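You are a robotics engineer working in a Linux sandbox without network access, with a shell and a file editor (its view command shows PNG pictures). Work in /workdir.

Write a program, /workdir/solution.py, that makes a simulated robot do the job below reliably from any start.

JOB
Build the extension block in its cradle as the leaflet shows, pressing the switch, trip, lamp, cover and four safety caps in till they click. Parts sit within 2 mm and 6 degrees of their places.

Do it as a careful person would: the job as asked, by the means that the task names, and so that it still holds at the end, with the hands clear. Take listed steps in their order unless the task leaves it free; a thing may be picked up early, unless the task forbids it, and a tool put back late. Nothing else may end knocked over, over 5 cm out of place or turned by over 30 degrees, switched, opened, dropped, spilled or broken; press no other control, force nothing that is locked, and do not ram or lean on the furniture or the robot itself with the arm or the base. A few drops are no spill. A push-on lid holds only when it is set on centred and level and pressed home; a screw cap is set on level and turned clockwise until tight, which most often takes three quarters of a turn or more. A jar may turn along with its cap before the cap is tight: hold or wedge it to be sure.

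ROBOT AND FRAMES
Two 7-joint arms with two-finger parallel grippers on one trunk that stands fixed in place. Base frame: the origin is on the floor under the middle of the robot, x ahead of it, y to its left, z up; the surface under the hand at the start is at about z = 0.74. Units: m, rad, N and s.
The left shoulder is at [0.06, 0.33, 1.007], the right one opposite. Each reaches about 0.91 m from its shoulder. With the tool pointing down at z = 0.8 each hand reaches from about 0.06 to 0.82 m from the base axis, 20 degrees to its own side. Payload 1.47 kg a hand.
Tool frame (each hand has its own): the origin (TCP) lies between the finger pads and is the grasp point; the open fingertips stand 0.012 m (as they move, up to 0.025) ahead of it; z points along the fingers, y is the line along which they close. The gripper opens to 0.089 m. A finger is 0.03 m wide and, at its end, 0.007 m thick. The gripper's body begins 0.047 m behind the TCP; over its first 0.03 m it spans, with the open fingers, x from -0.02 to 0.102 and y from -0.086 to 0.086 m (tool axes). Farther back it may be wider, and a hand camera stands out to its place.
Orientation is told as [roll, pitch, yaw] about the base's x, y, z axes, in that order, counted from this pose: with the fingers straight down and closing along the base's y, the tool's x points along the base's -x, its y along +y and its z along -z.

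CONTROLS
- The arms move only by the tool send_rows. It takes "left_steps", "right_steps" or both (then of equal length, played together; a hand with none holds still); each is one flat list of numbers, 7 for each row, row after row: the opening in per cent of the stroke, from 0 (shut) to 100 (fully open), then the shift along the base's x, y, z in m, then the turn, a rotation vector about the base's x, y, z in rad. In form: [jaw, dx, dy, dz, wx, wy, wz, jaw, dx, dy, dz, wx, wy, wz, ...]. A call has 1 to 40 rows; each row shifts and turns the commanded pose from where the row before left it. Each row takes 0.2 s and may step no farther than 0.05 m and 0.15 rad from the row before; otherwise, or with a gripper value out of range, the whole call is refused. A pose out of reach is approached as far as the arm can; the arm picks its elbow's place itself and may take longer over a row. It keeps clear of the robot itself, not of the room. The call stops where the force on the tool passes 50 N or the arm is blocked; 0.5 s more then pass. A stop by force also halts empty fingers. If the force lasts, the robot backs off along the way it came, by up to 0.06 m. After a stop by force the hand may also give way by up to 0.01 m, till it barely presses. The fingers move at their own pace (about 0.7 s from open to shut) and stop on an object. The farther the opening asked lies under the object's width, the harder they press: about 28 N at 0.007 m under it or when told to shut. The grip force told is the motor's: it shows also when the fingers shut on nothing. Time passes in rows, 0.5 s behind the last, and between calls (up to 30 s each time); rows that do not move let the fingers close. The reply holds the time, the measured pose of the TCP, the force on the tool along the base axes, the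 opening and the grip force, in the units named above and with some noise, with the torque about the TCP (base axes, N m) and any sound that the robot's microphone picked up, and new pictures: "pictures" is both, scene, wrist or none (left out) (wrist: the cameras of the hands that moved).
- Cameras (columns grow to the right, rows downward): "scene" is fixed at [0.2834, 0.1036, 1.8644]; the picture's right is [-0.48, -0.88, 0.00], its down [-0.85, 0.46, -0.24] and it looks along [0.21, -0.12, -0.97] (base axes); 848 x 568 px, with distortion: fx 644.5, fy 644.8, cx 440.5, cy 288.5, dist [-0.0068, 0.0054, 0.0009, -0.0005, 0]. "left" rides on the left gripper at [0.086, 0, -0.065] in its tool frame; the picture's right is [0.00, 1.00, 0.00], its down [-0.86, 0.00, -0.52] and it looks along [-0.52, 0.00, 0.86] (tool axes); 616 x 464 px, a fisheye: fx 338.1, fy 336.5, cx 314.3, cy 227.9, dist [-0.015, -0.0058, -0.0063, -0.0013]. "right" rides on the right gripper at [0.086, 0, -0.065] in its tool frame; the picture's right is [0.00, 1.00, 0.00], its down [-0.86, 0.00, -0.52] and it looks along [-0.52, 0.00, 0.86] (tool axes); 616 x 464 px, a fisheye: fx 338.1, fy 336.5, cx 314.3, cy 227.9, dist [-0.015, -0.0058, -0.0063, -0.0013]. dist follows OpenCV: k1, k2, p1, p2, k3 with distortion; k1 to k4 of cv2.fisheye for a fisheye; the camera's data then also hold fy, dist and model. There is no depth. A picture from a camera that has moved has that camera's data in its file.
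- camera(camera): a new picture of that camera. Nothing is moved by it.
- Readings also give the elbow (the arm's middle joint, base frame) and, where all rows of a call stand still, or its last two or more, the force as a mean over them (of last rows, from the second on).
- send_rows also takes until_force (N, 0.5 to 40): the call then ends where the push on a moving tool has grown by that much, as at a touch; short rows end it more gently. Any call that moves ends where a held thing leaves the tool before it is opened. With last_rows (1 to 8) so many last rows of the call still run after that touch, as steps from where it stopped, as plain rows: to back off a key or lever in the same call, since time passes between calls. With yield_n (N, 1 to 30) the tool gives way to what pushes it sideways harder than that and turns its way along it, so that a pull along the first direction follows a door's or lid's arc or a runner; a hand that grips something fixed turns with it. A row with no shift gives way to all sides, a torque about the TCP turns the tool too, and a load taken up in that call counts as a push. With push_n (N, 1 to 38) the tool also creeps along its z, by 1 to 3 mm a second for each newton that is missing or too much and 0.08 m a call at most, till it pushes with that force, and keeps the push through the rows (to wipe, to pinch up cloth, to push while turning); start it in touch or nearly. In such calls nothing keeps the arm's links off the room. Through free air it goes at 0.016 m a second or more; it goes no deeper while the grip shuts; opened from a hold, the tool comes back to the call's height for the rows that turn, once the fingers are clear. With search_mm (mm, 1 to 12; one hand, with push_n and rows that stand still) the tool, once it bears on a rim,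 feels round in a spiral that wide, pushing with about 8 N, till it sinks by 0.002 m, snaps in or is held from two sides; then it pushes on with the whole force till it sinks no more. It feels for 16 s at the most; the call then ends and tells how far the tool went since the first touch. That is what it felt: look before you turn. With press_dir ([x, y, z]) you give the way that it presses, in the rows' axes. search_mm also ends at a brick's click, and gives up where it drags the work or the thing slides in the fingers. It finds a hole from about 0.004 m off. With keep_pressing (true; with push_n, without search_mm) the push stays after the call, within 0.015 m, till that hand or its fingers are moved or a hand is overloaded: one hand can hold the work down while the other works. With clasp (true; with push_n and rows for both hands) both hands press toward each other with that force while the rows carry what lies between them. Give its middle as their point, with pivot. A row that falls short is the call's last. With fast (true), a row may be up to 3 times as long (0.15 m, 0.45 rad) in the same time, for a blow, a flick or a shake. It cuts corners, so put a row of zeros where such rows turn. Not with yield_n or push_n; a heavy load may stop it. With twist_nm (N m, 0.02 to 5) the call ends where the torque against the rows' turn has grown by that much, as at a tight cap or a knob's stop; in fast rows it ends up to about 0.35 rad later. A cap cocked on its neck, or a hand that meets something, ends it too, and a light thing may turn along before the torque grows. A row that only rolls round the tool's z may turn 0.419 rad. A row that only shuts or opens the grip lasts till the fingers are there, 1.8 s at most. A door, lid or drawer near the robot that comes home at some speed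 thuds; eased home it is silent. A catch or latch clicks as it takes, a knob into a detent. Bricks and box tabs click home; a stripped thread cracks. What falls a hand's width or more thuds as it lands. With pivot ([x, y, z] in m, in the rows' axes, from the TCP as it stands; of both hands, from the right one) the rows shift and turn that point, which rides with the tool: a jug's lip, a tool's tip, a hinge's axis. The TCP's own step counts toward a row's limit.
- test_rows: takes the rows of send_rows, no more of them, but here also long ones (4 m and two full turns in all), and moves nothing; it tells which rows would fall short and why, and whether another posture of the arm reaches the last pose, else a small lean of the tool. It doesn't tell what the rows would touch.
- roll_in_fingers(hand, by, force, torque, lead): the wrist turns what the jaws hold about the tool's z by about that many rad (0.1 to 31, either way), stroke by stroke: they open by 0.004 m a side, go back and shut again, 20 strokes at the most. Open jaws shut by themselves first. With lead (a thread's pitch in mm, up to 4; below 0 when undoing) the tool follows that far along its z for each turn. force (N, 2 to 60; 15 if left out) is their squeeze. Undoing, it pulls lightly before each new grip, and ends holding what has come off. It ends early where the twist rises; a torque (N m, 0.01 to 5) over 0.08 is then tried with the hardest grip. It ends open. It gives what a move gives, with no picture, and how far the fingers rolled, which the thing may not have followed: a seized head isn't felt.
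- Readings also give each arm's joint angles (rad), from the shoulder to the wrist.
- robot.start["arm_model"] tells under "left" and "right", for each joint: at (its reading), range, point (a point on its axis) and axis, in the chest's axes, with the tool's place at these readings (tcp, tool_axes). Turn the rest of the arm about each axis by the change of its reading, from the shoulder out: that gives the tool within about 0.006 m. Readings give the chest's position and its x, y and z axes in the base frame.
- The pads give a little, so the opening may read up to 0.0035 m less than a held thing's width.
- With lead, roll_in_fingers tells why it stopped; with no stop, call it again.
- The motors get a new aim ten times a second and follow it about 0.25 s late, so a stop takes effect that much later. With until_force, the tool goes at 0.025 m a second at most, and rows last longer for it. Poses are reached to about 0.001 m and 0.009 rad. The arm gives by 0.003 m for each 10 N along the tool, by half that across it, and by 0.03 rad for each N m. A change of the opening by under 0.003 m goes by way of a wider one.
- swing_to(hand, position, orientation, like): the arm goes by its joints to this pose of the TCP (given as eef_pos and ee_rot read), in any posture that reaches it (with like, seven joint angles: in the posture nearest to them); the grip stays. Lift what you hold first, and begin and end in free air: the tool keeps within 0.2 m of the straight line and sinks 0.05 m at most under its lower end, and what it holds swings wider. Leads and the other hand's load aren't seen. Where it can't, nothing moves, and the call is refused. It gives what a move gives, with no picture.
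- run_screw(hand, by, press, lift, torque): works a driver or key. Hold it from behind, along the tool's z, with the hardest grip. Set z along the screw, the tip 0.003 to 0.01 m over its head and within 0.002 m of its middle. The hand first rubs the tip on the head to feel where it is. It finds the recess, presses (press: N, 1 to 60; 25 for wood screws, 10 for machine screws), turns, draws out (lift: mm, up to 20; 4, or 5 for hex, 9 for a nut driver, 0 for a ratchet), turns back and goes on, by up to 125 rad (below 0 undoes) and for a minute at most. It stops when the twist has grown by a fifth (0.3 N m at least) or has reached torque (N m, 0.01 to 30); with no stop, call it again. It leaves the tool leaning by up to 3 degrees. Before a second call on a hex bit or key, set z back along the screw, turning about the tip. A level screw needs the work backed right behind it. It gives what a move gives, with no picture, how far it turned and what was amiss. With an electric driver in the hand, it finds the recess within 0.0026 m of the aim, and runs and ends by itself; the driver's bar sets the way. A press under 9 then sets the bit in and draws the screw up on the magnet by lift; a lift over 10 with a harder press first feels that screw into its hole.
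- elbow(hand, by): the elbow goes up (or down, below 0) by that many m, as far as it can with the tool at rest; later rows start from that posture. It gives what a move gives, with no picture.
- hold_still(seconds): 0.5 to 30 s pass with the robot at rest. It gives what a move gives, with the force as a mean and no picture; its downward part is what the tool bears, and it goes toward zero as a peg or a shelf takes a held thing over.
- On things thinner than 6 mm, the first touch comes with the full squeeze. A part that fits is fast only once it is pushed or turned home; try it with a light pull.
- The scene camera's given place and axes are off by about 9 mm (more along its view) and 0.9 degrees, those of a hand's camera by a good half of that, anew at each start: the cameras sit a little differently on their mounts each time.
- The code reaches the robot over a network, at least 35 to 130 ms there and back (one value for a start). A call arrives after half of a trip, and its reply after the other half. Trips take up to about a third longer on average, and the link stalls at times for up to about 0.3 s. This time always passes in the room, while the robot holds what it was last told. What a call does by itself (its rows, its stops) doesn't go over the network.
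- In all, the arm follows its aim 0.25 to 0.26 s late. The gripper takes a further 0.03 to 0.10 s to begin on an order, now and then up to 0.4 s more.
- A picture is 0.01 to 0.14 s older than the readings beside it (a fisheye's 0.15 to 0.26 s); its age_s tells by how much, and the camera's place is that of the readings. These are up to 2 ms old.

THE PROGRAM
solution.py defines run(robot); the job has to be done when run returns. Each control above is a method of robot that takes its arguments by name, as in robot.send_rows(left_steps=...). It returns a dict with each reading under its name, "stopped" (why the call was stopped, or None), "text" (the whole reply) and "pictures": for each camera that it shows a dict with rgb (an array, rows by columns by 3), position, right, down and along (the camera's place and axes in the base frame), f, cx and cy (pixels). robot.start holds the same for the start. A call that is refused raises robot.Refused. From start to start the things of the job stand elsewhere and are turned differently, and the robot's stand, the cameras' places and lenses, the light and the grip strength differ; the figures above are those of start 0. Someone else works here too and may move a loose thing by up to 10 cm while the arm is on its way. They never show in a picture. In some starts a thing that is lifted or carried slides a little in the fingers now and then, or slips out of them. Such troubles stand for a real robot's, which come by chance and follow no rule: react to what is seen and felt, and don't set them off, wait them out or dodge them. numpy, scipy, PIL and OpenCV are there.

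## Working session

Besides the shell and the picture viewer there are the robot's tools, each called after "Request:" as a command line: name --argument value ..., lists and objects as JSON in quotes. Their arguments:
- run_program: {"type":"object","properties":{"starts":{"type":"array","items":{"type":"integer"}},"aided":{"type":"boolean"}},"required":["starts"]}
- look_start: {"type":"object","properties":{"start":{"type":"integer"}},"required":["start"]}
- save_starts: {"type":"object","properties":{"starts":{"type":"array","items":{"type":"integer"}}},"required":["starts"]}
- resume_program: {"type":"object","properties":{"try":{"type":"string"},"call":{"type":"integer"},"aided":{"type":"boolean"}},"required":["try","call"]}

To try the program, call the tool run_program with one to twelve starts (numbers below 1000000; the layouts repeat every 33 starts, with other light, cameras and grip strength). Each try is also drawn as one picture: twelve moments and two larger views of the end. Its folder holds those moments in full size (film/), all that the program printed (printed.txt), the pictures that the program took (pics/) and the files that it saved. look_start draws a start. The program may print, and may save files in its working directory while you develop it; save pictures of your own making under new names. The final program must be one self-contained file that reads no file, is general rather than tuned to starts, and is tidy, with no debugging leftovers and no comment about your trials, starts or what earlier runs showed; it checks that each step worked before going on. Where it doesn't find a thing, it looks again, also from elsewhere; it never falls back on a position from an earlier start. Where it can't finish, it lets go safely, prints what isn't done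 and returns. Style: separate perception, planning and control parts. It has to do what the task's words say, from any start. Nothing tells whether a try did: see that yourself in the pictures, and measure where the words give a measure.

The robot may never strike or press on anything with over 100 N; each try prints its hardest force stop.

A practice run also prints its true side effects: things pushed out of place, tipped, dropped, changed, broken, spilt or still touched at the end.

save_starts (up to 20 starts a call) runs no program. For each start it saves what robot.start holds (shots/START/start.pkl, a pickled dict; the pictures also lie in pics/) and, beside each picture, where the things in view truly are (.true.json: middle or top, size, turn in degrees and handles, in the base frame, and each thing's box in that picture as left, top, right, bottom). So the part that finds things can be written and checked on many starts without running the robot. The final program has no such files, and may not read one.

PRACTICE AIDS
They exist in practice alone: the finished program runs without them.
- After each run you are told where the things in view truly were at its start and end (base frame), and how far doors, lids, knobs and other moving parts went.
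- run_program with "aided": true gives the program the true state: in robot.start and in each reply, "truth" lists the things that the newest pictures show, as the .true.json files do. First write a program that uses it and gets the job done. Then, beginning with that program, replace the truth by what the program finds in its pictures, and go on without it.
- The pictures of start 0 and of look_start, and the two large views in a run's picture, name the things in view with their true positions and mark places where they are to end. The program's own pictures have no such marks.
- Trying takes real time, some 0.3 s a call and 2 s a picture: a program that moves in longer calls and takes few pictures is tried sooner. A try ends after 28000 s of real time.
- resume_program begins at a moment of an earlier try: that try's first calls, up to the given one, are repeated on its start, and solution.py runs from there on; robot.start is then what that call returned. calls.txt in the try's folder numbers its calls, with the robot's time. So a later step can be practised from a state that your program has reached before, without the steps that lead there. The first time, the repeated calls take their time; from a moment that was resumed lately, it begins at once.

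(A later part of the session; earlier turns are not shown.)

```bash
cd /workdir; cat src/30_view.py src/35_colour.py src/40_fit.py
```

```text
# ======================================================================================
# Perception: pictures, and fitting shapes to their edges
# ======================================================================================

NOMINAL_MOUNT = pose_of(turn([-0.4257, -0.4255, 1.5276]), (0.0863, 0, -0.0646))


def sample(image, pixels):
    """Bilinear samples of an image at an array of (column, row) places."""
    flat = pixels.reshape(-1, 2).astype(np.float32)
    count = len(flat)
    flat = np.resize(flat, (count // 1024 + 1, 1024, 2))
    values = cv2.remap(image, flat, None, cv2.INTER_LINEAR, borderMode=cv2.BORDER_REPLICATE)
    return values.reshape(-1, *image.shape[2:])[:count].reshape(*pixels.shape[:-1], *image.shape[2:])


class Lens:
    """The equidistant fisheye model of a hand camera."""

    def __init__(self, picture):
        self.focal = np.array([picture["f"], picture.get("fy", picture["f"])], np.float32)
        self.centre = np.array([picture["cx"], picture["cy"]], np.float32)
        self.terms = np.array([*picture["dist"][3::-1], 1.0], np.float32)
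        self.size = np.array(picture["rgb"].shape[1::-1])

    def project(self, points):
        off_axis = np.hypot(points[..., 0], points[..., 1]) + 1e-12
        angle = np.minimum(np.arctan2(off_axis, points[..., 2]), 1.3)
        return points[..., :2] * (angle * np.polyval(self.terms, angle ** 2) / off_axis)[..., None] \
            * self.focal + self.centre

    def rays(self, pixels):
        flat = (pixels - self.centre) / self.focal
        bent = norm(flat) + 1e-12
        angle = bent
        for _ in range(6):
            angle = bent / np.polyval(self.terms, angle ** 2)
        return np.concatenate([flat * (np.sin(angle) / bent)[..., None], np.cos(angle)[..., None]], axis=-1)

    def covers(self, pixels, margin=3):
        inside = ((pixels > margin) & (pixels < self.size - 1 - margin)).all(axis=-1)
        return inside & (norm((pixels - self.centre) / self.focal) < 0.96)


class View:
    """One picture of a hand camera, with the tool's pose and opening at that moment."""

    def __init__(self, picture, tool, opening, mount):
        self.lens = Lens(picture)
        self.rgb = np.asarray(picture["rgb"], np.uint8)
        self.smooth = cv2.GaussianBlur(np.log(self.rgb + np.float32(20)), (0, 0), 0.6)
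        self.tool, self.opening = tool, opening
        self.set_mount(mount)

    def set_mount(self, mount):
        self.camera = self.tool @ mount
        self.eye = self.camera[:3, 3]

    def project(self, points):
        camera = self.camera.astype(points.dtype)
        return self.lens.project((points - camera[:3, 3]) @ camera[:3, :3])

    def rays(self, pixels):
        return self.lens.rays(pixels) @ self.camera[:3, :3].T

    def on_level(self, rays, height):
        """Where rays meet a level plane."""
        return self.eye + rays * ((height - self.eye[2]) / np.minimum(rays[..., 2:], -1e-3))

    def fingers(self):
        return [(FINGER, self.tool @ pose) for pose in finger_poses(self.opening)]

    def hidden(self, points, blockers):
        """Which points lie behind one of the (shape, pose) blockers."""
        hidden = np.zeros(len(points), bool)
        sights = unit(points - self.eye)
        for shape, pose in blockers:
            towards = apply(pose, shape.middle) - self.eye
            near = np.flatnonzero((sights @ towards) ** 2 > towards @ towards - shape.size @ shape.size / 4)
            if len(near):
                back = inverse(pose)
                hidden[near] |= shape.crosses(apply(back, self.eye), apply(back, points[near]))
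        return hidden


class Edges:
    """The edges of a posed shape that one view shows, and how far the picture's edges lie off."""

    def __init__(self, view, shape, pose, blockers=(), outline_only=False):
        self.view, self.shape = view, shape
        eye = apply(inverse(pose), view.eye)
        sights = unit(eye - shape.edge_points)
        facing = np.einsum("nkj,nj->nk", shape.edge_normals, sights) > 0
        rim = facing[:, 0] != facing[:, 1]
        keep = rim if outline_only else np.where(shape.edge_smooth, rim, facing.any(axis=1))
        keep = keep & (norm(np.cross(sights, shape.edge_tangents)) > 0.3)
        keep &= view.lens.covers(view.project(apply(pose, shape.edge_points)))
        index = np.flatnonzero(keep)
        if outline_only:
            aside = unit(np.cross(sights[index], shape.edge_tangents[index]))
            aside *= np.sign(np.sum(aside * shape.edge_normals[index].sum(axis=1), axis=1))[:, None]
            index = index[~shape.crosses(eye, shape.edge_points[index] + 0.6 * MM * aside, until=9.0)]
        else:
            index = index[~shape.crosses(eye, shape.edge_points[index] + 0.1 * MM * shape.edge_outward[index])]
        self.index = index[~view.hidden(apply(pose, shape.edge_points[index]), blockers)]

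    def keep(self, wanted):
        self.index = self.index[wanted]

    def locate(self, pose):
        """Places the edges in the picture. `rates` tells pixels outward per metre of shift."""
        shape, index, view = self.shape, self.index, self.view
        self.points = apply(pose, shape.edge_points[index])
        pixels = view.project(self.points + 1e-4 * np.vstack([np.zeros(3), np.eye(3)])[:, None])
        self.pixels = pixels[0]
        slopes = (pixels[1:] - pixels[0]) / 1e-4
        self.along = unit(np.einsum("jnk,nj->nk", slopes, shape.edge_tangents[index] @ pose[:3, :3].T))
        across = self.along[:, ::-1] * (1, -1)
        rates = np.einsum("jnk,nk->nj", slopes, across)
        outward = shape.edge_normals[index].sum(axis=1) @ pose[:3, :3].T
        signs = np.where(np.sum(rates * outward, axis=1) < 0, -1.0, 1.0)[:, None]
        self.across, self.rates = across * signs, rates * signs

    def _profiles(self, image, offsets):
        lines = self.pixels[:, None] + offsets[:, None] * self.across[:, None]
        sides = np.array([-1.2, 0, 1.2])[:, None, None, None] * self.along[:, None]
        return sample(image, lines + sides).mean(axis=0)

    def match_outline(self, likeness, reach):
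        """Finds where a map of the shape's colours falls off, within `reach` pixels."""
        band = 4
        offsets = np.arange(-reach - band, reach + band + 1.0)
        sums = np.cumsum(self._profiles(likeness, offsets), axis=1)
        inside = (sums[:, band:-band] - sums[:, :-2 * band]) / band
        outside = (sums[:, 2 * band:] - sums[:, band:-band]) / band
        places = offsets[band:-band] + 0.5
        self._choose(np.maximum(inside - outside, 0), places, reach)
        self.weights = np.clip((self.strengths - 0.15) / 0.4, 0, 1)

    def match_contrast(self, reach):
        """Finds the nearest clear change of colour, within `reach` pixels."""
        offsets = np.arange(-reach - 1, reach + 1.01, 0.5)
        profiles = self._profiles(self.view.smooth, offsets)
        self._choose(norm(profiles[:, 2:] - profiles[:, :-2]), offsets[1:-1], 0.8 * reach)
        self.weights = np.clip((self.strengths - 0.015) / 0.06, 0, 1)

    def _choose(self, response, places, spread):
        middle = response[:, 1:-1]
        peaks = (middle >= response[:, :-2]) & (middle > response[:, 2:])
        best = np.argmax(peaks * np.sqrt(middle) * np.exp(-0.5 * (places[1:-1] / spread) ** 2), axis=1)
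        rows = np.arange(len(best))
        before, peak, after = (response[rows, best + k] for k in range(3))
        bend = np.minimum(before - 2 * peak + after, -1e-9)
        self.misses = places[best + 1] + (places[1] - places[0]) * np.clip(0.5 * (before - after) / bend, -1, 1)
        self.strengths = peak * peaks[rows, best]

    def slopes(self, centre):
        """Change of each edge's place per shift of the shape and turn about the centre."""
        return np.hstack([self.rates, np.cross(self.points - centre, self.rates)])


def robust_solve(slopes, misses, weights, scale, stiffness, pull=0.0):
    """Least squares that ignores outliers, with a spring of that stiffness towards `pull`."""
    step = np.zeros(slopes.shape[1])
    spring = stiffness @ (step + pull)
    for width in (3 * scale, 1.5 * scale, scale, scale):
        share = weights / (1 + ((misses - slopes @ step) / width) ** 2) ** 2 / scale ** 2
        step = np.linalg.solve(slopes.T @ (slopes * share[:, None]) + stiffness, slopes.T @ (share * misses) + spring)
    return step


def stiffness_of(shift, angle):
    """Spring for a pose that is known to about that shift and angle (numbers or triples)."""
    return np.diag(1 / np.r_[np.broadcast_to(shift, 3), np.broadcast_to(angle, 3)] ** 2)


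# ======================================================================================
# Perception: what each pixel's colour speaks for
# ======================================================================================

# Each colour lit, shaded and with a sheen: means and spreads of 100 log of red/green, blue/green and brightness.
PALETTE = {
    MAT: [(-19, -11, 461, 3, 3, 20), (-17, -11, 425, 4, 4, 25)],
    WOOD: [(13, -23, 468, 3, 4, 19), (15, -25, 420, 8, 6, 26)],
    PAD: [(0, -1, 420, 3, 3, 16)],
    BLUE: [(-31, 32, 442, 6, 4, 31), (-34, 33, 411, 10, 7, 29)],
    BLACK: [(4, -5, 405, 5, 6, 18), (3, -7, 376, 6, 5, 23)],
    SLATE: [(-2, 1, 472, 3, 2, 15), (0, -2, 406, 5, 5, 37)],
    GREY: [(-2, 1, 499, 2, 2, 20), (0, -2, 454, 5, 4, 29)],
    WHITE: [(1, -4, 535, 2, 3, 17), (3, -7, 478, 5, 5, 29)],
    ORANGE: [(53, -62, 471, 5, 11, 20), (56, -73, 445, 6, 10, 22), (36, -24, 495, 7, 12, 22)],
    BRASS: [(19, -49, 490, 5, 9, 18), (21, -53, 433, 7, 15, 27)],
    YELLOW: [(22, -97, 470, 5, 28, 23), (24, -91, 434, 6, 29, 30)],
    RED: [(86, -10, 457, 15, 4, 18), (81, -12, 415, 18, 4, 23), (48, -3, 470, 12, 4, 28)],
    GREEN: [(-74, -47, 470, 11, 5, 18), (-56, -45, 407, 23, 7, 30)],
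    HOLE: [(-2, 1, 428, 4, 3, 37), (5, -8, 361, 7, 8, 36)],
}


def balanced_colours(view):
    """Planes of each pixel's hues and brightness, less the cast that the mat and the board show."""
    colours = view.smooth @ (np.array([[3, 0, 1], [-3, -3, 1], [0, 3, 1]], np.float32) * 100 / 3)
    means, spreads = np.split(np.array([PALETTE[MAT][0], PALETTE[WOOD][0]], np.float32), 2, axis=1)
    misses, cast = colours[::6, ::6].reshape(-1, 1, 3) - means, np.zeros(3, np.float32)
    for width in (3, 2, 1.5):
        weights = np.exp(-0.5 * norm((misses - cast) / spreads / width) ** 2)[..., None] / spreads ** 2 + 1e-12
        cast = np.sum(weights * misses, axis=(0, 1)) / weights.sum(axis=(0, 1))
    return cv2.split(colours - cast)


def colour_density(planes, colour):
    """How common each pixel's look is for a colour; 1 is as common as for a thing of any colour."""
    density = 0
    for look in PALETTE[colour]:
        squared = sum(np.square(plane - mean) / (5 * spread ** 2) for plane, mean, spread in zip(planes, look, look[3:]))
        density += 33000 / math.prod(look[3:]) / np.square(np.square(1 + squared))
    return density


class Evidence:
    """For each pixel of a view and each colour: from -1 (the ground shows) to 1 (that colour does).

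    It is 0 where the view is blocked by the hand or by a thing that is known already."""

    def __init__(self, view, shell=None):
        self.view = view
        coarse = np.mgrid[:view.lens.size[0]:2, :view.lens.size[1]:2].T + 0.5
        self.rays = view.rays(coarse).astype(np.float32)
        colours = balanced_colours(view)
        ground = colour_density(colours, MAT) + colour_density(colours, WOOD)
        if shell is not None:
            level = apply(inverse(shell), view.on_level(self.rays, shell[2, 3]))
            ground += colour_density(colours, PAD) * self._grown(BOARD_PAD.covers(level), 3)
            ground += colour_density(colours, BLUE) * self._grown(self._outline(SHELL_BULK, shell), 5)
        self.maps = np.zeros((len(PALETTE), *ground.shape), np.int8)
        self.maps[MAT] = 100 * (ground - 1) / (ground + 1)
        for colour in range(BLUE, len(PALETTE)):
            density = colour_density(colours, colour)
            self.maps[colour] = 100 * (density - ground - 0.5) / (density + ground + 1)
        self.open = self._grown(view.lens.covers(coarse), 0)
        self.maps *= self.open
        self.blank(jaws(view.tool, view.opening), 3)

    def _outline(self, shape, pose):
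        return self.view.hidden(self.view.eye + self.rays.reshape(-1, 3), [(shape, pose)]).reshape(self.rays.shape[:2])

    def _grown(self, coarse, margin):
        fine = cv2.resize(coarse.astype(np.uint8), self.view.lens.size.tolist(), interpolation=cv2.INTER_NEAREST)
        return cv2.dilate(fine, np.ones((2 * margin + 1, 2 * margin + 1), np.uint8)) > 0

    def blank(self, bodies, margin=2):
        for body in bodies:
            self.open &= ~self._grown(self._outline(*body), margin)
        self.maps *= self.open

    def at(self, points, colours):
        """The evidence at the places where points are seen, and whether those are open to view."""
        column, row = np.moveaxis(np.clip(self.view.project(points) + 0.5, 0, self.view.lens.size - 1).astype(int), -1, 0)
        return self.maps[colours, row, column] / np.float32(100), self.open[row, column]

    def likeness(self, shape):
        """A map from 0 to 1 of the colours of a shape."""
        return self.maps[shape.colours].max(axis=0) / np.float32(200) + np.float32(0.5)


# ======================================================================================
# Perception: exact poses
# ======================================================================================

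FREE = stiffness_of(0.01, 0.3)
LEVEL = stiffness_of((0.02, 0.02, 1e-4), (1e-3, 1e-3, 0.5))
COARSE_TO_FINE = (9, 6, 4, 2.5, 2, 1.5)
FINE = (3, 2, 1.5, 1.5)
EDGE_SHARE = 0.15
SIGHT_RANGE = 0.42


def matched_edges(sight, shape, pose, reach, outline=False):
    """A shape's edges in one sight, matched by colour from afar or by contrast from near."""
    outline = outline or reach > 3
    edges = Edges(sight.view, shape, pose, outline_only=outline)
    edges.keep(sight.at(apply(pose, shape.edge_points[edges.index]), MAT)[1])
    edges.locate(pose)
    if outline:
        edges.match_outline(sight.likeness(shape), reach)
    else:
        edges.match_contrast(reach)
    return edges


def refine(sights, shape, pose, stiffness, reaches=COARSE_TO_FINE):
    """Fits a pose to the edges in the sights; a spring ties it to where it began."""
    centred = pose_of(position=shape.middle)
    start = pose = pose @ centred
    for reach in reaches:
        matches = [matched_edges(sight, shape, pose @ inverse(centred), reach) for sight in sights]
        pose = nudged(pose, robust_solve(
            np.vstack([edges.slopes(pose[:3, 3]) for edges in matches]), np.concatenate([e.misses for e in matches]),
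            EDGE_SHARE * np.concatenate([e.weights for e in matches]), max(0.5, reach / 4), stiffness, step_between(pose, start)))
    return pose @ inverse(centred)


def coverage(sights, kind, poses, stride=1):
    """For each pose: the pixels that speak for it less those against, and all its pixels in view."""
    points, colours, areas = kind.aspects
    points, colours, inside = points[:, ::stride], colours[:, ::stride], kind.INSIDE // stride
    poses = poses.astype(np.float32)
    net, seen = np.zeros((2, len(poses)))
    centres = apply_all(poses, kind.shape.middle[None])[:, 0]
    for sight in sights:
        view = sight.view
        ways = view.eye - centres
        near = np.flatnonzero((-ways @ view.camera[:3, 2] > 0.6 * norm(ways) - kind.shape.radius)
                              & (norm(ways) < SIGHT_RANGE + kind.shape.radius))
        aspect = np.argmax((ways[near, None] @ poses[near, :3, :3])[:, 0] @ kind.DIRECTIONS.T, axis=1)
        evidence, open_to_view = sight.at(apply_all(poses[near], points[aspect]), colours[aspect])
        pixels = areas[aspect] * (view.lens.focal[0] / norm(ways[near])) ** 2
        net[near] += pixels * (evidence[:, :inside].mean(axis=1) - evidence[:, inside:].clip(0).mean(axis=1))
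        seen[near] += pixels * open_to_view[:, :inside].mean(axis=1)
    return net, seen


class Sighting:
    """A pose of a part, with how well the sights bear it out."""

    def __init__(self, sights, kind, pose):
        self.kind, self.pose = kind, pose
        (net,), (self.seen,) = coverage(sights, kind, pose[None])
        self.fill = net / max(self.seen, 1)
        outline, self.rim = self._support([matched_edges(s, kind.shape, pose, 3, outline=True) for s in sights], 2.5)
        creases, self.sharp = self._support([matched_edges(s, kind.shape, pose, 2) for s in sights], 1.0)
        self.merit = net + 8 * outline + 12 * creases

    def _support(self, matches, tolerance):
        """The length in pixels of the edges that were found in place, and their share."""
        lengths = np.concatenate([self.kind.shape.pitch * norm(edges.rates) for edges in matches])
        found = lengths @ np.concatenate([edges.weights * np.exp(-(edges.misses / tolerance) ** 2) for edges in matches])
        return found, found / (lengths.sum() + 10)

    def rank(self):
        return self.merit

    @property
    def quality(self):
        return self.rim * self.sharp * np.clip(self.fill / 0.45, 0, 1) * self.seen / (self.seen + 400)

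    @property
    def trust(self):
        """Above 1 for a thing that is really there."""
        return min(self.fill / 0.15, self.rim / 0.45, self.sharp / 0.4)


def calibrate(views, shell):
    """Fits a hand camera's mount, and the shell's pose, to views of the shell and the fingers."""
    mount, start = NOMINAL_MOUNT, shell
    sights = [Evidence(view) for view in views]
    wobbles = np.zeros((len(views), 6))
    springs = [stiffness_of(0.01, 0.015), stiffness_of((0.05, 0.05, 3e-4), (1e-4, 1e-4, 0.1))]
    springs = np.diag(np.concatenate([np.diag(s) for s in springs + [stiffness_of(3e-4, 0.002)] * len(views)]))
    for reach in (30, 20, 12, 8, 4, 2.5, 2, 1.5, 1.5):
        slopes, matches = [], []
        for k, sight in enumerate(sights):
            view = sight.view
            view.set_mount(mount)
            to_tool = np.kron(np.eye(2), view.tool[:3, :3])
            for _, pose in view.fingers() if reach < 3 else ():
                matches.append(Edges(view, FINGER, pose))
                matches[-1].locate(pose)
                matches[-1].match_contrast(reach)
                slopes.append(np.pad(-matches[-1].slopes(view.eye) @ to_tool, ((0, 0), (0, len(springs) - 6))))
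            view.set_mount(inverse(view.tool) @ nudged(view.camera, wobbles[k]))
            matches.append(matched_edges(sight, SHELL, shell, reach))
            by_camera = -matches[-1].slopes(view.eye)
            slopes.append(np.hstack([by_camera @ to_tool, matches[-1].slopes(shell[:3, 3]),
                                     np.kron(np.eye(len(views))[k], by_camera)]))
        misses, weights = np.concatenate([e.misses for e in matches]), np.concatenate([e.weights for e in matches])
        pull = np.r_[step_between(mount, NOMINAL_MOUNT), step_between(shell, start), -wobbles.ravel()]
        step = robust_solve(np.vstack(slopes), misses, 0.1 * weights, max(0.5, reach / 4), springs, pull)
        mount, shell = nudged(mount, step[:6]), nudged(shell, step[6:12])
        wobbles += step[12:].reshape(-1, 6)
    return mount, shell, np.mean(np.abs(misses[weights > 0.5]) < 0.7)
```

```bash
cd /workdir; cat src/45_search.py src/50_arm.py src/70_hand.py
```

```text
# ======================================================================================
# Perception: finding things
# ======================================================================================

WORK_AREA = ((0.26, -0.62), (0.97, 0.62))


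def ground_level(shell, points):
    """The height of the board or the table under points."""
    if shell is None:
        return np.full(points.shape[:-1], BOARD_TOP)
    return np.where(BOARD_SLAB.covers(apply(inverse(shell), points)), shell[2, 3], TABLE_TOP)


def turned_copies(poses, count, span=2 * np.pi):
    """Each pose turned about the z axis in `count` even steps."""
    return (np.array([pose_of(turn(Z * span * k / count)) for k in range(count)])[:, None] @ poses).reshape(-1, 4, 4)


class Finder:
    """Searches a few sights for the things that lie on the bench."""

    CELL = 0.003

    def __init__(self, sights, shell):
        self.sights, self.shell = sights, shell
        self.random = np.random.default_rng(0)

    def blank(self, bodies):
        for sight in self.sights:
            sight.blank(bodies)

    def consensus(self, area, colours, height):
        """A grid of points that high over the ground, and the share of the sights that see these colours there."""
        points = np.mgrid[area[0][0]:area[1][0]:self.CELL, area[0][1]:area[1][1]:self.CELL, 0:1][..., 0].transpose(1, 2, 0)
        points = points.astype(np.float32)
        points[..., 2] = ground_level(self.shell, points) + height
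        sums, weights = np.zeros((2, *points.shape[:2]))
        for sight in self.sights:
            evidence, open_to_view = sight.at(points, np.array(colours)[:, None, None])
            weight = open_to_view * (0.25 / norm(points - sight.view.eye)) ** 4
            sums += weight * evidence.max(axis=0).clip(0)
            weights += weight
        return points, sums / (weights + 0.03)

    def _seeds(self, kind, area, count):
        """Places where the colours of a kind stand out."""
        points, values = self.consensus(area, [c for c in kind.shape.colours if c != HOLE], 0.007)
        spacing = int(max(0.009, 0.12 * kind.shape.size.max()) / self.CELL)
        blur = 0.28 * np.median(kind.shape.size) / self.CELL
        values = cv2.GaussianBlur(values, (0, 0), blur) - cv2.GaussianBlur(values, (0, 0), 4 * blur)
        peaks = (values == cv2.dilate(values, np.ones((2 * spacing + 1,) * 2))) & (values > 0.04)
        return points[peaks][np.argsort(-values[peaks])][:count]

    def climb(self, kind, poses, scales, level, tries=24, stride=1):
        """Improves each pose by random steps of shrinking size, along the ground or in every way."""
        shape = kind.shape
        arms = np.sqrt(shape.size @ shape.size - shape.size ** 2) / 2
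        spread = np.r_[0.002 + 0.08 * shape.size, 0.005 / arms]
        for scale in scales:
            steps = self.random.normal(size=(len(poses), tries, 6)) * spread * scale
            steps *= self.random.random(steps.shape) < 0.6
            steps[:, 0] = 0
            steps = steps.reshape(len(poses), -1, 3) @ np.swapaxes(poses[:, :3, :3], 1, 2)
            steps = steps.reshape(-1, 6) * ((1, 1, 0, 0, 0, 1) if level else 1)
            trials = np.repeat(poses, tries, axis=0)
            centres = apply_all(trials, shape.middle[None])[:, 0]
            trials[:, :3, :3] = Rotation.from_rotvec(steps[:, 3:]).as_matrix() @ trials[:, :3, :3]
            trials[:, :3, 3] = centres + steps[:, :3] - trials[:, :3, :3] @ shape.middle
            net = coverage(self.sights, kind, trials, stride)[0].reshape(len(poses), tries)
            poses = trials.reshape(len(poses), tries, 4, 4)[np.arange(len(poses)), net.argmax(axis=1)]
        return poses, net.max(axis=1)

    def _guesses(self, kind, seeds, sectors):
        """For each seed and way of lying, the best turn within each of some sectors."""
        count = sectors * math.ceil(np.clip(kind.shape.size.max() / 0.003, 12, 48) / sectors)
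        poses = np.array([shifted(turned_copies(rest, count), (*seed[:2], ground_level(self.shell, seed)))
                          for seed in seeds for rest in kind.rests]).reshape(-1, count // sectors, 4, 4)
        net = coverage(self.sights, kind, poses.reshape(-1, 4, 4), stride=3)[0].reshape(poses.shape[:2])
        return poses[np.arange(len(poses)), net.argmax(axis=1)]

    def spot(self, kind, area, count):
        """Rough poses of a kind at the likeliest few places of an area."""
        seeds = self._seeds(kind, area, 60)
        if len(seeds) == 0:
            return []
        poses = self._guesses(kind, seeds, 2).reshape(len(seeds), -1, 4, 4)
        for scales, level, places, each in (((1.5, 1), True, 30, 4), ((2, 1.5, 1, 0.7), True, 16, 2), ((1, 0.7, 0.5), False, 16, 1)):
            moved, net = self.climb(kind, poses.reshape(-1, 4, 4), scales, level, stride=3)
            net = net.reshape(poses.shape[:2])
            kept = np.argsort(-net.max(axis=1))[:places, None]
            kept = kept, np.argsort(-net[kept[:, 0]], axis=1)[:, :each]
            poses, net = moved.reshape(poses.shape)[kept], net[kept]
        found = []
        for pose in poses[net > 0]:
            if not any(kind.overlaps(other, pose) for other in found):
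                found.append(pose)
        return found[:count]

    def _showing(self, kind, pose):
        return [sight for sight in self.sights if coverage([sight], kind, pose[None])[1][0] > 20] or self.sights

    def fit(self, kind, pose, reaches=COARSE_TO_FINE[1:]):
        """The sighting nearest to a rough pose."""
        sights = self._showing(kind, pose)
        return Sighting(sights, kind, refine(sights, kind.shape, pose, FREE, reaches))

    def settle(self, free):
        """A sighting made to rest on the ground, unless the part clearly leans on something."""
        kind, sights = free.kind, self._showing(free.kind, free.pose)
        ups = (kind.rests[:, None, 2:3, :3] @ kind.twins[:, :3, :3]).reshape(-1, 3)
        best = np.argmax(ups @ free.pose[2, :3])
        level = pose_of(shortest_turn(free.pose[:3, :3] @ ups[best], Z) @ free.pose[:3, :3])
        centre = kind.centre(free.pose)
        centre[2] = ground_level(self.shell, centre) + kind.centre(kind.rests[best // len(kind.twins)])[2]
        level = Sighting(sights, kind, refine(sights, kind.shape, shifted(level, centre - kind.centre(level)), LEVEL, FINE))
        apart = norm(apply(level.pose, kind.shape.corners) - apply(free.pose, kind.shape.corners)).max()
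        return level if level.merit > free.merit * (0.9 if apart < 0.003 else 0.98) else free

    def _fit_best(self, kind, poses, count):
        """Sightings from those poses that have enough colour for them and differ in attitude."""
        net, rivals = coverage(self.sights, kind, np.array(poses))[0], []
        for k in np.argsort(-net):
            if net[k] >= net.max() - 0.4 * abs(net.max()) and all(kind.offset(poses[k], r)[1] > 0.25 for r in rivals):
                rivals.append(poses[k])
        return [self.fit(kind, rival) for rival in rivals[:count]]

    def examine(self, kind, pose):
        """Tries every way of lying at the place of a rough pose; gives the best sighting."""
        level = self._guesses(kind, [kind.centre(pose)], 4)
        level = self.climb(kind, level, (1.5, 1, 0.7, 0.5, 0.4, 0.3), level=True, stride=2)[0]
        loose = self.climb(kind, np.array([pose, *level]), (1, 1, 0.7, 0.7, 0.5, 0.4, 0.3, 0.2), level=False, stride=2)[0]
        return self.confirm(max(self._fit_best(kind, [pose, *level, *loose], 8), key=Sighting.rank))

    def confirm(self, sighting):
        """The best of a sighting and those attitudes that look much like it."""
        others = self._fit_best(sighting.kind, [sighting.pose @ flip for flip in sighting.kind.lookalikes], 8)
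        return self.settle(max(sighting, *others, key=Sighting.rank))

    def take_stock(self, wanted, area=WORK_AREA):
        """Sightings of the kinds in a list, big ones first; what is found hides what is behind it."""
        wanted, found = list(wanted), []
        for least_skin in (0.02, 0.003, 0, 0):
            kinds = [kind for kind in KINDS if kind in wanted and kind.shape.skin_areas.sum() > least_skin]
            rivals = [self.fit(kind, pose) for kind in kinds for pose in self.spot(kind, area, wanted.count(kind) + 3)]
            for rival in sorted(rivals, key=lambda sighting: -sighting.quality):
                if rival.kind in wanted and rival.trust > 0.6 \
                        and coverage(self.sights, rival.kind, rival.pose[None])[1][0] > 0.5 * rival.seen:
                    sighting = self.examine(rival.kind, rival.pose)
                    if sighting.trust > 1:
                        wanted.remove(sighting.kind)
                        found.append(sighting)
                        self.blank([(sighting.kind.shape, sighting.pose)])
        return found

    def find_upright(self, kind, frame, x, y, yaws):
        """The best level pose of a big thing, from a grid of places and turns in a frame."""
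        poses = np.array([frame @ pose_of(rotation, (*place, 0)) for rotation in map(turn, np.outer(yaws, Z))
                          for place in itertools.product(x, y)])
        poses = poses[np.argsort(-coverage(self.sights, kind, poses)[0])[:8]]
        poses, net = self.climb(kind, poses, (1, 1, 0.7, 0.5, 0.4, 0.3), level=True)
        return poses[np.argmax(net)]

    def find_leaflet(self):
        """The leaflet stands behind the board and faces it."""
        pose = self.find_upright(LEAFLET_KIND, shifted(self.shell, Z * (TABLE_TOP - BOARD_TOP)),
                                 np.arange(-0.3, 0.3, 0.03), np.arange(0.19, 0.36, 0.01), np.arange(-0.2, 0.21, 0.05))
        return refine(self.sights, LEAFLET, pose, LEVEL, (25, 15, 9, 6, 4))


# ======================================================================================
# Planning: what an arm can reach
# ======================================================================================

TOOL_DOWN = np.diag([-1.0, 1.0, -1.0])


class Arm:
    """Kinematics of one arm, from the model that the robot gives at the start."""

    EASY_POSTURE = np.array([0, 0.3, 0, 1.8, 0, 1.2, 0])
    STRETCHED_ELBOW = 0.45

    def __init__(self, start, side):
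        model = start["arm_model"][side]
        chest = pose_of(np.transpose(start["chest axes"]), start["chest position"])
        self.readings = np.array(model["at"])
        self.points = apply(chest, np.array(model["point"]))
        self.axes = unit(np.array(model["axis"])) @ chest[:3, :3].T
        self.tool = tool_pose(start, side)
        self.limits = np.array(model["range"])
        self.limits[3, 0] = self.STRETCHED_ELBOW
        self.shoulder = self.points[0]
        self.easy_tool = self.forward(self.EASY_POSTURE)[0]

    def forward(self, joints):
        """The tool's pose, and a point on each joint's axis with that axis."""
        rotation, shift = np.eye(3), np.zeros(3)
        points, axes = np.empty((7, 3)), np.empty((7, 3))
        for k, change in enumerate(joints - self.readings):
            points[k], axes[k] = rotation @ self.points[k] + shift, rotation @ self.axes[k]
            rotation = rotation @ turn(self.axes[k] * change)
            shift = points[k] - rotation @ self.points[k]
        return pose_of(rotation, shift) @ self.tool, points, axes

    def posture(self, pose, near=None, margin=0.1):
        """Joint angles that reach a pose with room to spare (from `near` without a detour), or None."""
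        wrist = pose[:3, 3] - 0.247 * pose[:3, 2] - self.shoulder
        if not 0.1 < norm(wrist) < 0.725:
            return None
        joints = self._first_guess(pose, wrist) if near is None else near.copy()
        pull = np.array([0, 0, 1.0, 0, 0.4, 0, 0]) if near is None else np.zeros(7)
        for count in range(40):
            tool, points, axes = self.forward(joints)
            miss = step_between(tool, pose) * (1, 1, 1, 0.25, 0.25, 0.25)
            if norm(miss) < 2e-4 and (count > 8 or near is not None):
                break
            slopes = np.vstack([np.cross(axes, tool[:3, 3] - points).T, 0.25 * axes.T])
            solver = slopes.T @ np.linalg.inv(slopes @ slopes.T + 1e-4 * np.eye(6))
            excess = joints - np.clip(joints, self.limits[:, 0] + 0.45, self.limits[:, 1] - 0.45)
            wish = -(0.5 * pull * joints + excess) * (count < 10 and near is None)
            change = solver @ (miss - slopes @ wish) + wish
            joints += change * min(1.0, 0.4 / np.abs(change).max())
            if near is None:
                joints[6] = (joints[6] + np.pi) % (2 * np.pi) - np.pi
        else:
            return None
        inside = (joints > self.limits[:, 0] + margin) & (joints < self.limits[:, 1] - margin)
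        return joints if inside.all() else None

    def _first_guess(self, pose, wrist):
        joints = self.EASY_POSTURE.copy()
        joints[0] = np.arctan2(wrist[1], wrist[0]) * self.axes[0, 2]
        tool, _, axes = self.forward(joints)
        aligned = pose_of(shortest_turn(tool[:3, 2], pose[:3, 2]) @ tool[:3, :3])
        joints[6] = turn_between(aligned, pose) @ pose[:3, 2] * np.sign(axes[6] @ tool[:3, 2])
        return joints

    def attitudes(self, start, joints, goal, posture):
        """A function that blends one attitude into another the way round that the last joint can go."""
        roll = Z * (posture[6] - joints[6]) * np.sign(self.axes[6] @ self.tool[:3, 2])
        rest = turn_between(start, goal @ pose_of(turn(-roll)))
        return lambda share: turn(share * rest) @ start[:3, :3] @ turn(share * roll), norm(rest + start[:3, :3] @ roll)

    def follows(self, path, joints):
        """The posture in which the arm ends a path of tool poses, or None where it would stall."""
        for pose in path:
            joints = self.posture(pose, near=joints, margin=0.03)
            if joints is None:
                break
        return joints


def tool_pose(reply, side):
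    attitude = Rotation.from_euler("xyz", reply[f"{side}_ee_rot"]).as_matrix()
    return pose_of(attitude @ TOOL_DOWN, reply[f"{side}_eef_pos"])


def attitude(yaw, pitch=0.0):
    """Tool attitude; at yaw 0 the camera is on the robot's side, and a pitch above 0 raises it."""
    return turn(yaw * Z) @ turn(pitch * Y) @ TOOL_DOWN


# ======================================================================================
# Control: one hand
# ======================================================================================

STROKE = 0.089


class Setback(Exception):
    """A step did not work out; the scene has to be looked at again."""


class Link:
    """The robot, with its latest readings."""

    def __init__(self, robot):
        self.robot, self.readings = robot, robot.start

    def call(self, control, **arguments):
        try:
            self.readings = getattr(self.robot, control)(**arguments)
        except self.robot.Refused as refusal:
            raise Setback(f"{control} was refused: {refusal}") from None
        return self.readings


class Hand:
    """Moves one tool and keeps track of the pose and opening that it was told."""

    def __init__(self, link, side):
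        self.link, self.side = link, side
        self.arm = Arm(link.robot.start, side)
        self.mount = NOMINAL_MOUNT
        self.aim, self.jaw = self.pose, STROKE

    @property
    def pose(self):
        return tool_pose(self.link.readings, self.side)

    @property
    def joints(self):
        return np.array(self.link.readings[f"{self.side}_joint angles"])

    @property
    def opening(self):
        return self.link.readings[f"{self.side}_width"]

    @property
    def force(self):
        return np.array(self.link.readings[f"{self.side}_wrist_force"])

    def view(self):
        """The picture that came with the latest readings."""
        return View(self.link.readings["pictures"][self.side], self.pose, self.opening, self.mount)

    def look(self):
        self.follow([self.aim], pictures="wrist")
        return self.view()

    def set_jaw(self, opening):
        self.jaw = float(np.clip(opening, 0, STROKE))
        self.follow([self.aim])

    def follow(self, poses, **options):
        """Sends the tool through the poses, a row each. Tells whether it came to the last."""
        for first in range(0, len(poses), 40):
            rows = []
            for pose in poses[first:first + 40]:
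                rows += [100 * self.jaw / STROKE, *step_between(self.aim, pose).tolist()]
                self.aim = pose
            reply = self.link.call("send_rows", **{f"{self.side}_steps": rows}, **options)
            if reply["stopped"] or "out of reach" in reply["text"]:
                self.aim = self.pose
                return False
        return True

    def glide(self, goal, step=0.03, **options):
        """A straight move, by at most `step` a row."""
        return self.follow(line(self.aim, goal, step), **options)

    def swing(self, goal, posture):
        angles = Rotation.from_matrix(goal[:3, :3] @ TOOL_DOWN).as_euler("xyz")
        self.link.call("swing_to", hand=self.side, position=goal[:3, 3].tolist(),
                       orientation=angles.tolist(), like=posture.tolist())
        arrived = norm(self.pose[:3, 3] - goal[:3, 3]) < 0.004
        self.aim = goal if arrived else self.pose
        return arrived


def line(start, goal, step):
    way = step_between(start, goal)
    count = int(max(1, np.ceil(norm(way[:3]) / step), np.ceil(norm(way[3:]) / 0.13)))
    return [nudged(start, way * (k + 1) / count) for k in range(count)]
```

```bash
cd /workdir; cat dev/core.py dev/d2.py dev/d3.py dev/e7.py tr.py
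```

```text
import glob,sys,os,pickle,time
os.environ.setdefault('OMP_NUM_THREADS','1'); os.environ.setdefault('OPENBLAS_NUM_THREADS','1')
for _f in sorted(glob.glob('/workdir/src/*.py')): exec(compile(open(_f).read(),_f,'exec'))
np.set_printoptions(precision=3,suppress=True,linewidth=200)
_R0=np.diag([-1.,1,-1])
def toolpose(last,h): return pose_of(Rotation.from_euler('xyz',last[h+'_ee_rot']).as_matrix()@_R0,last[h+'_eef_pos'])
def campose(p):
    M=np.array([p['right'],p['down'],p['along']]).T
    u,_,vt=np.linalg.svd(M); return pose_of(u@vt,p['position'])
def load(r): return pickle.load(open(f'/workdir/runs/{r}/log.pkl','rb'))
def mkview(e,mount=NOMINAL_MOUNT,mode='tool'):
    tag,h,o,last=e; p=o['pictures'][h]
    T=toolpose(last,h) if mode=='tool' else campose(p)@inverse(NOMINAL_MOUNT)
    v=View(p,T,last[h+'_width'],mount); v.tag=tag; v.hand=h; v.truth=o.get('truth'); v.last=last; v.pic=p
    return v
def overlay(view,bodies,S=4,pad=15,box=None,gamma=0.7,block=True,res=False):
    P=[];ED=[]
    for sh,po in bodies:
        e=Edges(view,sh,po,([b for b in view.fingers() if sh is not FINGER]+[b for b in bodies if b[1] is not po]) if block else ()); e.locate(po); P.append(e.pixels); ED.append(e)
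    A=np.vstack(P)
    if box is None:
        if len(A)==0: return np.zeros((10,10,3),np.uint8)
        lo=np.maximum(A.min(0)-pad,0).astype(int); hi=np.minimum(A.max(0)+pad,view.lens.size).astype(int)
    else: lo=np.array(box[:2]); hi=np.array(box[2:])
    im=view.rgb[lo[1]:hi[1],lo[0]:hi[0],::-1]
    im=cv2.resize((255*(im/255.)**gamma).astype(np.uint8),None,fx=S,fy=S,interpolation=cv2.INTER_CUBIC)
    for k,e in enumerate(ED):
        for q,a in zip(e.pixels,e.along):
            u=(q-lo+0.5)*S-0.5; d=a*S*0.5
            cv2.line(im,tuple(((u-d)*16).astype(int)),tuple(((u+d)*16).astype(int)),[(0,0,255),(255,0,255),(0,255,255),(0,255,0)][k%4],1,cv2.LINE_AA,4)
    return np.ascontiguousarray(im[::-1,::-1])
def tile(ims,out,W=1900):
    rows=[];cur=[];w=0
    for i in ims:
        i=i[:,:W]
        if w+i.shape[1]>W and cur: rows.append(cur);cur=[];w=0
        cur.append(i);w+=i.shape[1]
    rows.append(cur)
    R=[]
    for r in rows:
        H=max(i.shape[0] for i in r); a=np.hstack([cv2.copyMakeBorder(i,0,H-i.shape[0],0,0,0) for i in r]); R.append(a)
    W=max(a.shape[1] for a in R)
    cv2.imwrite(out,np.vstack([cv2.copyMakeBorder(a,0,0,0,W-a.shape[1],0) for a in R]))
exec(open('/workdir/dev/core.py').read())
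C=pickle.load(open('/workdir/dev/cal3.pkl','rb'))
KEY={'contact rail':'rail','terminal block':'terminal','cord entry':'entry','switch':'switch','trip':'trip','lamp':'lamp','outlet insert':'insert','cover':'cover','safety cap':'cap'}
def cmp(k,pose,T):
    c=k.centre(pose); ts=[t for t in T if KEY[k.name] in t['name']]
    if not ts: return 'none'
    t=min(ts,key=lambda t:norm(c-t['centre'])); d=norm(c-t['centre'])*1000
    return 'FALSE %s'%c if d>15 else 'd %.1f tilt %.0f/%d'%(d,np.degrees(np.arccos(abs(pose[2,2]) if 'entry' in k.name else pose[2,2])),t['tilt'])
if __name__=='__main__':
  for r in sys.argv[1:]:
    L=load(r); B=C[(r,'left')][1]
    V=[mkview(e,C[(r,e[1])][0]) for e in L if e[0]=='survey']; T=list({(t['name'],tuple(t['centre'])):t for v in V for t in v.truth}.values())
    t0=time.time(); F=Finder([Evidence(v,B) for v in V],B); print(r,'ev',round(time.time()-t0,1))
    t0=time.time(); S=F.find(LEAFLET_KIND); s=S[0]; print('leaflet',[((inverse(B)@s.pose)[:3,3]*1000,round(s.merit),round(s.fill,2),round(s.rim,2),round(s.sharp,2),s.pose[:3,2]) for s in S],round(time.time()-t0,1))
    F.blank([(LEAFLET,s.pose)])
    for k in sorted(KINDS,key=lambda k:-k.shape.skin_areas.sum()):
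        t0=time.time(); S=F.find(k,places=len(k.seats)+3); print(k.name,round(time.time()-t0,1))
        for s in S: print('    %6d seen %6d fill %.2f rim %.2f sharp %.2f'%(s.merit,s.seen,s.fill,s.rim,s.sharp),cmp(k,s.pose,T))
        F.blank([(k.shape,s.pose) for s in S[:len(k.seats)]])
exec(open('/workdir/dev/d2.py').read().split("if __name__")[0])
for r in sys.argv[1:]:
    L=load(r); B=C[(r,'left')][1]
    V=[mkview(e,C[(r,e[1])][0]) for e in L if e[0]=='survey']; T=list({(t['name'],tuple(t['centre'])):t for v in V for t in v.truth}.values())
    t1=t0=time.time(); F=Finder([Evidence(v,B) for v in V],B); p=F.find_leaflet(); d=inverse(B)@p
    F.blank([(LEAFLET,p)])
    S=F.take_stock([k for k in KINDS for _ in k.seats])
    for s in S: print(r,s.kind.name.split()[-1],'%6d seen %6d fill %.2f rim %.2f sharp %.2f'%(s.merit,s.seen,s.fill,s.rim,s.sharp),cmp(s.kind,s.pose,T))
    print(r,len(S),round(time.time()-t1))
    pickle.dump((B,p,[(s.kind.name,s.pose) for s in S]),open(f'/workdir/v/stock_{r}.pkl','wb'))
import pickle,time
np.set_printoptions(precision=2,suppress=True,linewidth=200)
def camera_pose(target,distance,rotation):
    return pose_of(rotation,np.array(target)-rotation@(NOMINAL_MOUNT[:3,3]+distance*NOMINAL_MOUNT[:3,2]))
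def route(hand,goal,posture,height):
    start=hand.aim
    a=shifted(start,Z*max(0,height-start[2,3])); b=shifted(goal,Z*max(0,height-goal[2,3]))
    blend,angle=hand.arm.attitudes(a,hand.joints,b,posture)
    n=int(max(1,np.ceil(norm(b[:3,3]-a[:3,3])/0.045),np.ceil(angle/0.125)))
    mid=[pose_of(blend((k+1)/n),a[:3,3]+(b[:3,3]-a[:3,3])*(k+1)/n) for k in range(n)]
    return (line(start,a,0.04) if a[2,3]>start[2,3] else [])+mid+(line(b,goal,0.04) if b[2,3]>goal[2,3] else [])
def fitv(V,sh,pose,K,reaches=(5,4,3,2,1.5,1.5),extra=()):
    p0=pose
    for R in reaches:
        E=[Edges(v,sh,pose,v.fingers()+list(extra)) for v in V]; E=[e for e in E if len(e.index)]
        for e in E: e.locate(pose); e.match_contrast(R)
        pose=nudged(pose,robust_solve(np.vstack([e.slopes(pose[:3,3]) for e in E]),np.concatenate([e.misses for e in E]),0.2*np.concatenate([e.weights for e in E]),R/3,K,step_between(pose,p0)))
    return pose
def run(robot):
    link=Link(robot); H={s:Hand(link,s) for s in ('left','right')}; log=[]; t0=time.time()
    p=robot.start['pictures']['right']; v=H['right'].view(); im=p['rgb'].astype(float)
    m=((im[...,2]>1.5*im[...,0])&(im[...,2]>1.15*im[...,1])&(im[...,2]>30)).astype(np.uint8)
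    n,l,st,c=cv2.connectedComponentsWithStats(m); k=1+np.argmax(st[1:,4]); r,u=np.where(l==k)
    P=v.on_level(v.rays(np.stack([u,r],-1).astype(float)),0.757); B=(np.percentile(P,2,0)+np.percentile(P,98,0))/2
    TT={}
    def note(h,tag,info=None):
        o=link.readings; log.append((tag,h.side,{'pictures':{h.side:o['pictures'][h.side]},'truth':o.get('truth'),'info':info},{k:v for k,v in o.items() if k!='pictures'}))
        if tag in('cal','survey'):
            for t in o['truth']: TT[(t['name'],tuple(np.round(t['centre'],2)))]=t
        return h.view()
    def go(h,goal,swing=False,height=0,tag=None,info=None):
        q=h.arm.posture(goal)
        if q is None: print('noik',tag); return None
        path=None if swing else route(h,goal,q,height)
        end=None if swing else h.arm.follows(path,h.joints)
        if end is None or abs(end-q).max()>1.0:
            if h.aim[2,3]<0.9: h.glide(shifted(h.aim,Z*(0.9-h.aim[2,3])),0.04)
            up=shifted(goal,Z*max(0,0.9-goal[2,3])); q2=h.arm.posture(up)
            h.swing(up,q2); path=line(up,goal,0.04)
        ok=h.follow(path+[goal]*2*(tag is not None),**({'pictures':'wrist'} if tag else {}))
        if not ok: print('SHORT',tag,link.readings['stopped'])
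        if tag: return note(h,tag,info)
    def az(h,p): return np.arctan2(p[1]-h.arm.shoulder[1],p[0]-h.arm.shoulder[0])
    def park(h): s=np.sign(h.arm.shoulder[1]); go(h,pose_of(attitude(s*1.2),(0.33,s*0.5,0.97)),True)
    park(H['right']); SH={}
    for side,s in (('left',1),('right',-1)):
        h=H[side]; first=True; V=[]
        for yw,pt,d,jaw,off in ((0,0.45,0.2,89,0.08),(0,-0.15,0.16,45,-0.07),(1.57,0,0.17,20,0.06),(2.9,0.3,0.17,66,-0.03),(4.5,0.3,0.19,30,0.04)):
            h.jaw=jaw*MM; V.append(go(h,camera_pose(B+(0,s*off,0),d,attitude(s*yw,pt)),first,0.84,'cal')); first=False
        h.mount,SH[side],_,q=cal0([v for v in V if v],fing=FINGER,zs=0.0003); print(side,SH[side][:3,3]*1000,q)
        h.jaw=STROKE; first=True
        for x,y,pt,d in ((0.48,0.11,0.45,0.26),(0.73,0.11,0.05,0.28),(0.73,0.35,0.05,0.28),(0.48,0.35,0.45,0.26)):
            T=np.array([x,s*y,0.75]); go(h,camera_pose(T,d,attitude(az(h,T)+s*0.4,pt)),first,0,'survey') or go(h,camera_pose(T,d,attitude(az(h,T)+s*0.4,pt-0.25)),first,0,'survey'); first=False
        park(h)
    JOB=[('rail',RAIL,(38,9.5,2.5),8.5,20,6,1),('rail',RAIL,(38,-9.5,2.5),8.5,20,6,1),('terminal',TERMINAL,(-113,0,2.5),7,0,24,1),('entry',ENTRY,(-130.75,0,3.8),12,0,21.6,1),
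         ('switch',SWITCH,(-87,0,2.5),17.5,0,29.6,1),('lamp',LAMP,(-57,14,2.5),15,0,9.2,1),('trip',TRIP,(-57,-11,2.5),15,0,15.6,0)]
    JOB=JOB[:5]+[('trip',TRIP,(-57,-11,2.5),15,0,17.6,1),('lamp',LAMP,(-57,14,2.5),18,0,9.2,1)]
    JOB+=[('insert',INSERT,(x,0,2.5),14,0,45.2,1) for x in OUTLETS]+[('cover',COVER,(0,0,15),3,0,58.4,1)]+[('cap',CAP,(x,0,19),14.5,0,6.8,0) for x in OUTLETS]
    left=list(TT.values()); last=None
    try:
      for name,sh,seat,tip,gx,w,ax in JOB:
        t=[t for t in left if name in t['name']][0]; left.remove(t)
        pp=pose_of(turn(Z*np.radians(t['yaw'])),(*t['centre'][:2],t['foot_top_z'][0]))
        best=None
        for side in H:
            h=H[side]
            for f in (0,np.pi):
              for g in ((0,np.pi) if name!='cover' else (0,)):
                G=pose_of(turn(Z*(f+(0 if ax else np.pi/2)))@TOOL_DOWN,(gx*MM,0,tip*MM+fingertip_lead(w*MM)))
                S=SH[side]@pose_of(turn(Z*g),np.array(seat)*MM)
                qs=[h.arm.posture(shifted(T@G,Z*u)) for T in (pp,S) for u in (0,0.1)]
                if any(q is None for q in qs): continue
                c=abs(qs[0][6])+abs(qs[2][6])-3*(qs[0][3]+qs[2][3])
                if best is None or c<best[0]: best=(c,h,G,S)
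        if best is None: print('cannot',name); continue
        _,h,G,S=best
        if last and last is not h: park(last)
        last=h
        print('=====',name,h.side,'t',link.readings['clock'])
        h.jaw=STROKE; R=(pp@G)[:3,:3]
        V=[go(h,camera_pose(t['centre'],0.21 if name=='cover' else 0.16,R),False,0.85,'close',t)]
        h.jaw=min(STROKE,w*MM+0.014)
        V.append(go(h,shifted(pp@G,Z*0.045),False,0,'pre',t)); V=[v for v in V if v]
        p2=fitv(V,sh,pp,stiffness_of((0.002,0.002,0.0002),(0.002,0.002,0.03))); print(' refine',step_between(pp,p2)*1000); pp=p2
        h.glide(pp@G,0.015); h.jaw=0; h.follow([h.aim]); h.follow([h.aim],pictures='wrist'); v=note(h,'grip',(name,pp))
        o=link.readings; print(' width',h.opening,'grip',o[h.side+'_grip_force'],'F',h.force)
        inh=inverse(h.pose)@pp; inh[1,3]=0
        h.glide(shifted(h.aim,Z*0.02),0.01)
        hov=shifted(S@inverse(inh),Z*0.03)
        v=go(h,hov,False,0.86,'hover',(name,inh))
        held=fitv([v],sh,v.tool@inh,stiffness_of(0.0015,0.03)); print(' inhand',step_between(v.tool@inh,held)*1000,'w',h.opening)
        goal=S@inverse(inh)
        f0=h.force
        h.glide(shifted(goal,Z*0.018),0.01)
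        h.follow(line(h.aim,shifted(goal,-Z*0.002),0.003),until_force=3)
        def rep(tag):
            o=link.readings; d=(inverse(S)@h.pose@inh)[:3,3]*1000
            snd=[l for l in o['text'].split('\n') if 'ound' in l or 'click' in l or 'slid' in l or 'slip' in l]
            print('  ',tag,'aim',((h.aim[2,3]-goal[2,3])*1000).round(1),'part',d,'F',h.force,'w',h.opening,(o['stopped'] or '')[:40],snd,[k for k in o if 'sound' in k])
        rep('touch')
        for k in range(14):
            h.follow([shifted(h.aim,-Z*0.001)]); rep('step')
            if abs(h.force[2])>25 or h.aim[2,3]<goal[2,3]-0.009: break
        h.follow([shifted(h.aim,Z*0.0003*abs(h.force[2]))]); 
        h.jaw=w*MM+0.005; h.follow([h.aim]); h.glide(shifted(h.aim,Z*0.04),0.02); h.follow([h.aim],pictures='wrist'); note(h,'after',(name,S))
        for t in link.readings['truth']:
            d=(inverse(S)@np.r_[t['centre'],1])[:3]*1000
            if name in t['name'] and norm(d[:2])<15: print('  true',d,t['yaw'],t['tilt'],t['foot_top_z'])
        if name in ('switch','trip','lamp','cover','cap'):
            top=(sh.high[2])
            h.jaw=0; h.follow([h.aim])
            for px in ((-115,122) if name=='cover' else (0,)):
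                T=pose_of(goal[:3,:3],apply(S,np.array([px*MM,0,top+fingertip_lead(0)])))
                h.glide(shifted(T,Z*0.012),0.03); h.follow(line(h.aim,shifted(T,-Z*0.003),0.003),until_force=3)
                inh=inverse(T)@S; goal=T; rep('ptouch')
                for k in range(8):
                    h.follow([shifted(h.aim,-Z*0.002)]); rep('press')
                    if abs(h.force[2])>38 or link.readings['stopped']: break
                h.glide(shifted(T,Z*0.02),0.02)
            h.jaw=0.05; h.follow([shifted(h.aim,Z*0.02)]+[shifted(h.aim,Z*0.02)]*2,pictures='wrist'); note(h,'pressed',(name,S))
            for t in link.readings['truth']:
                d=(inverse(S)@np.r_[t['centre'],1])[:3]*1000
                if name in t['name'] and norm(d[:2])<15: print('  true',d,t['yaw'],t['tilt'],t['foot_top_z'])
      park(last)
    finally:
      pickle.dump(log,open('log.pkl','wb')); print('pics',len(log),'real',time.time()-t0)
import json
def truth(s):
    T={}
    for c in ['scene','left','right']:
        for t in json.load(open(f'/workdir/shots/{s}/pics/000_{c}.true.json'))['things']:
            T[(t['name'],tuple(t['centre']))]=t
    return [t for k,t in sorted(T.items())]
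```

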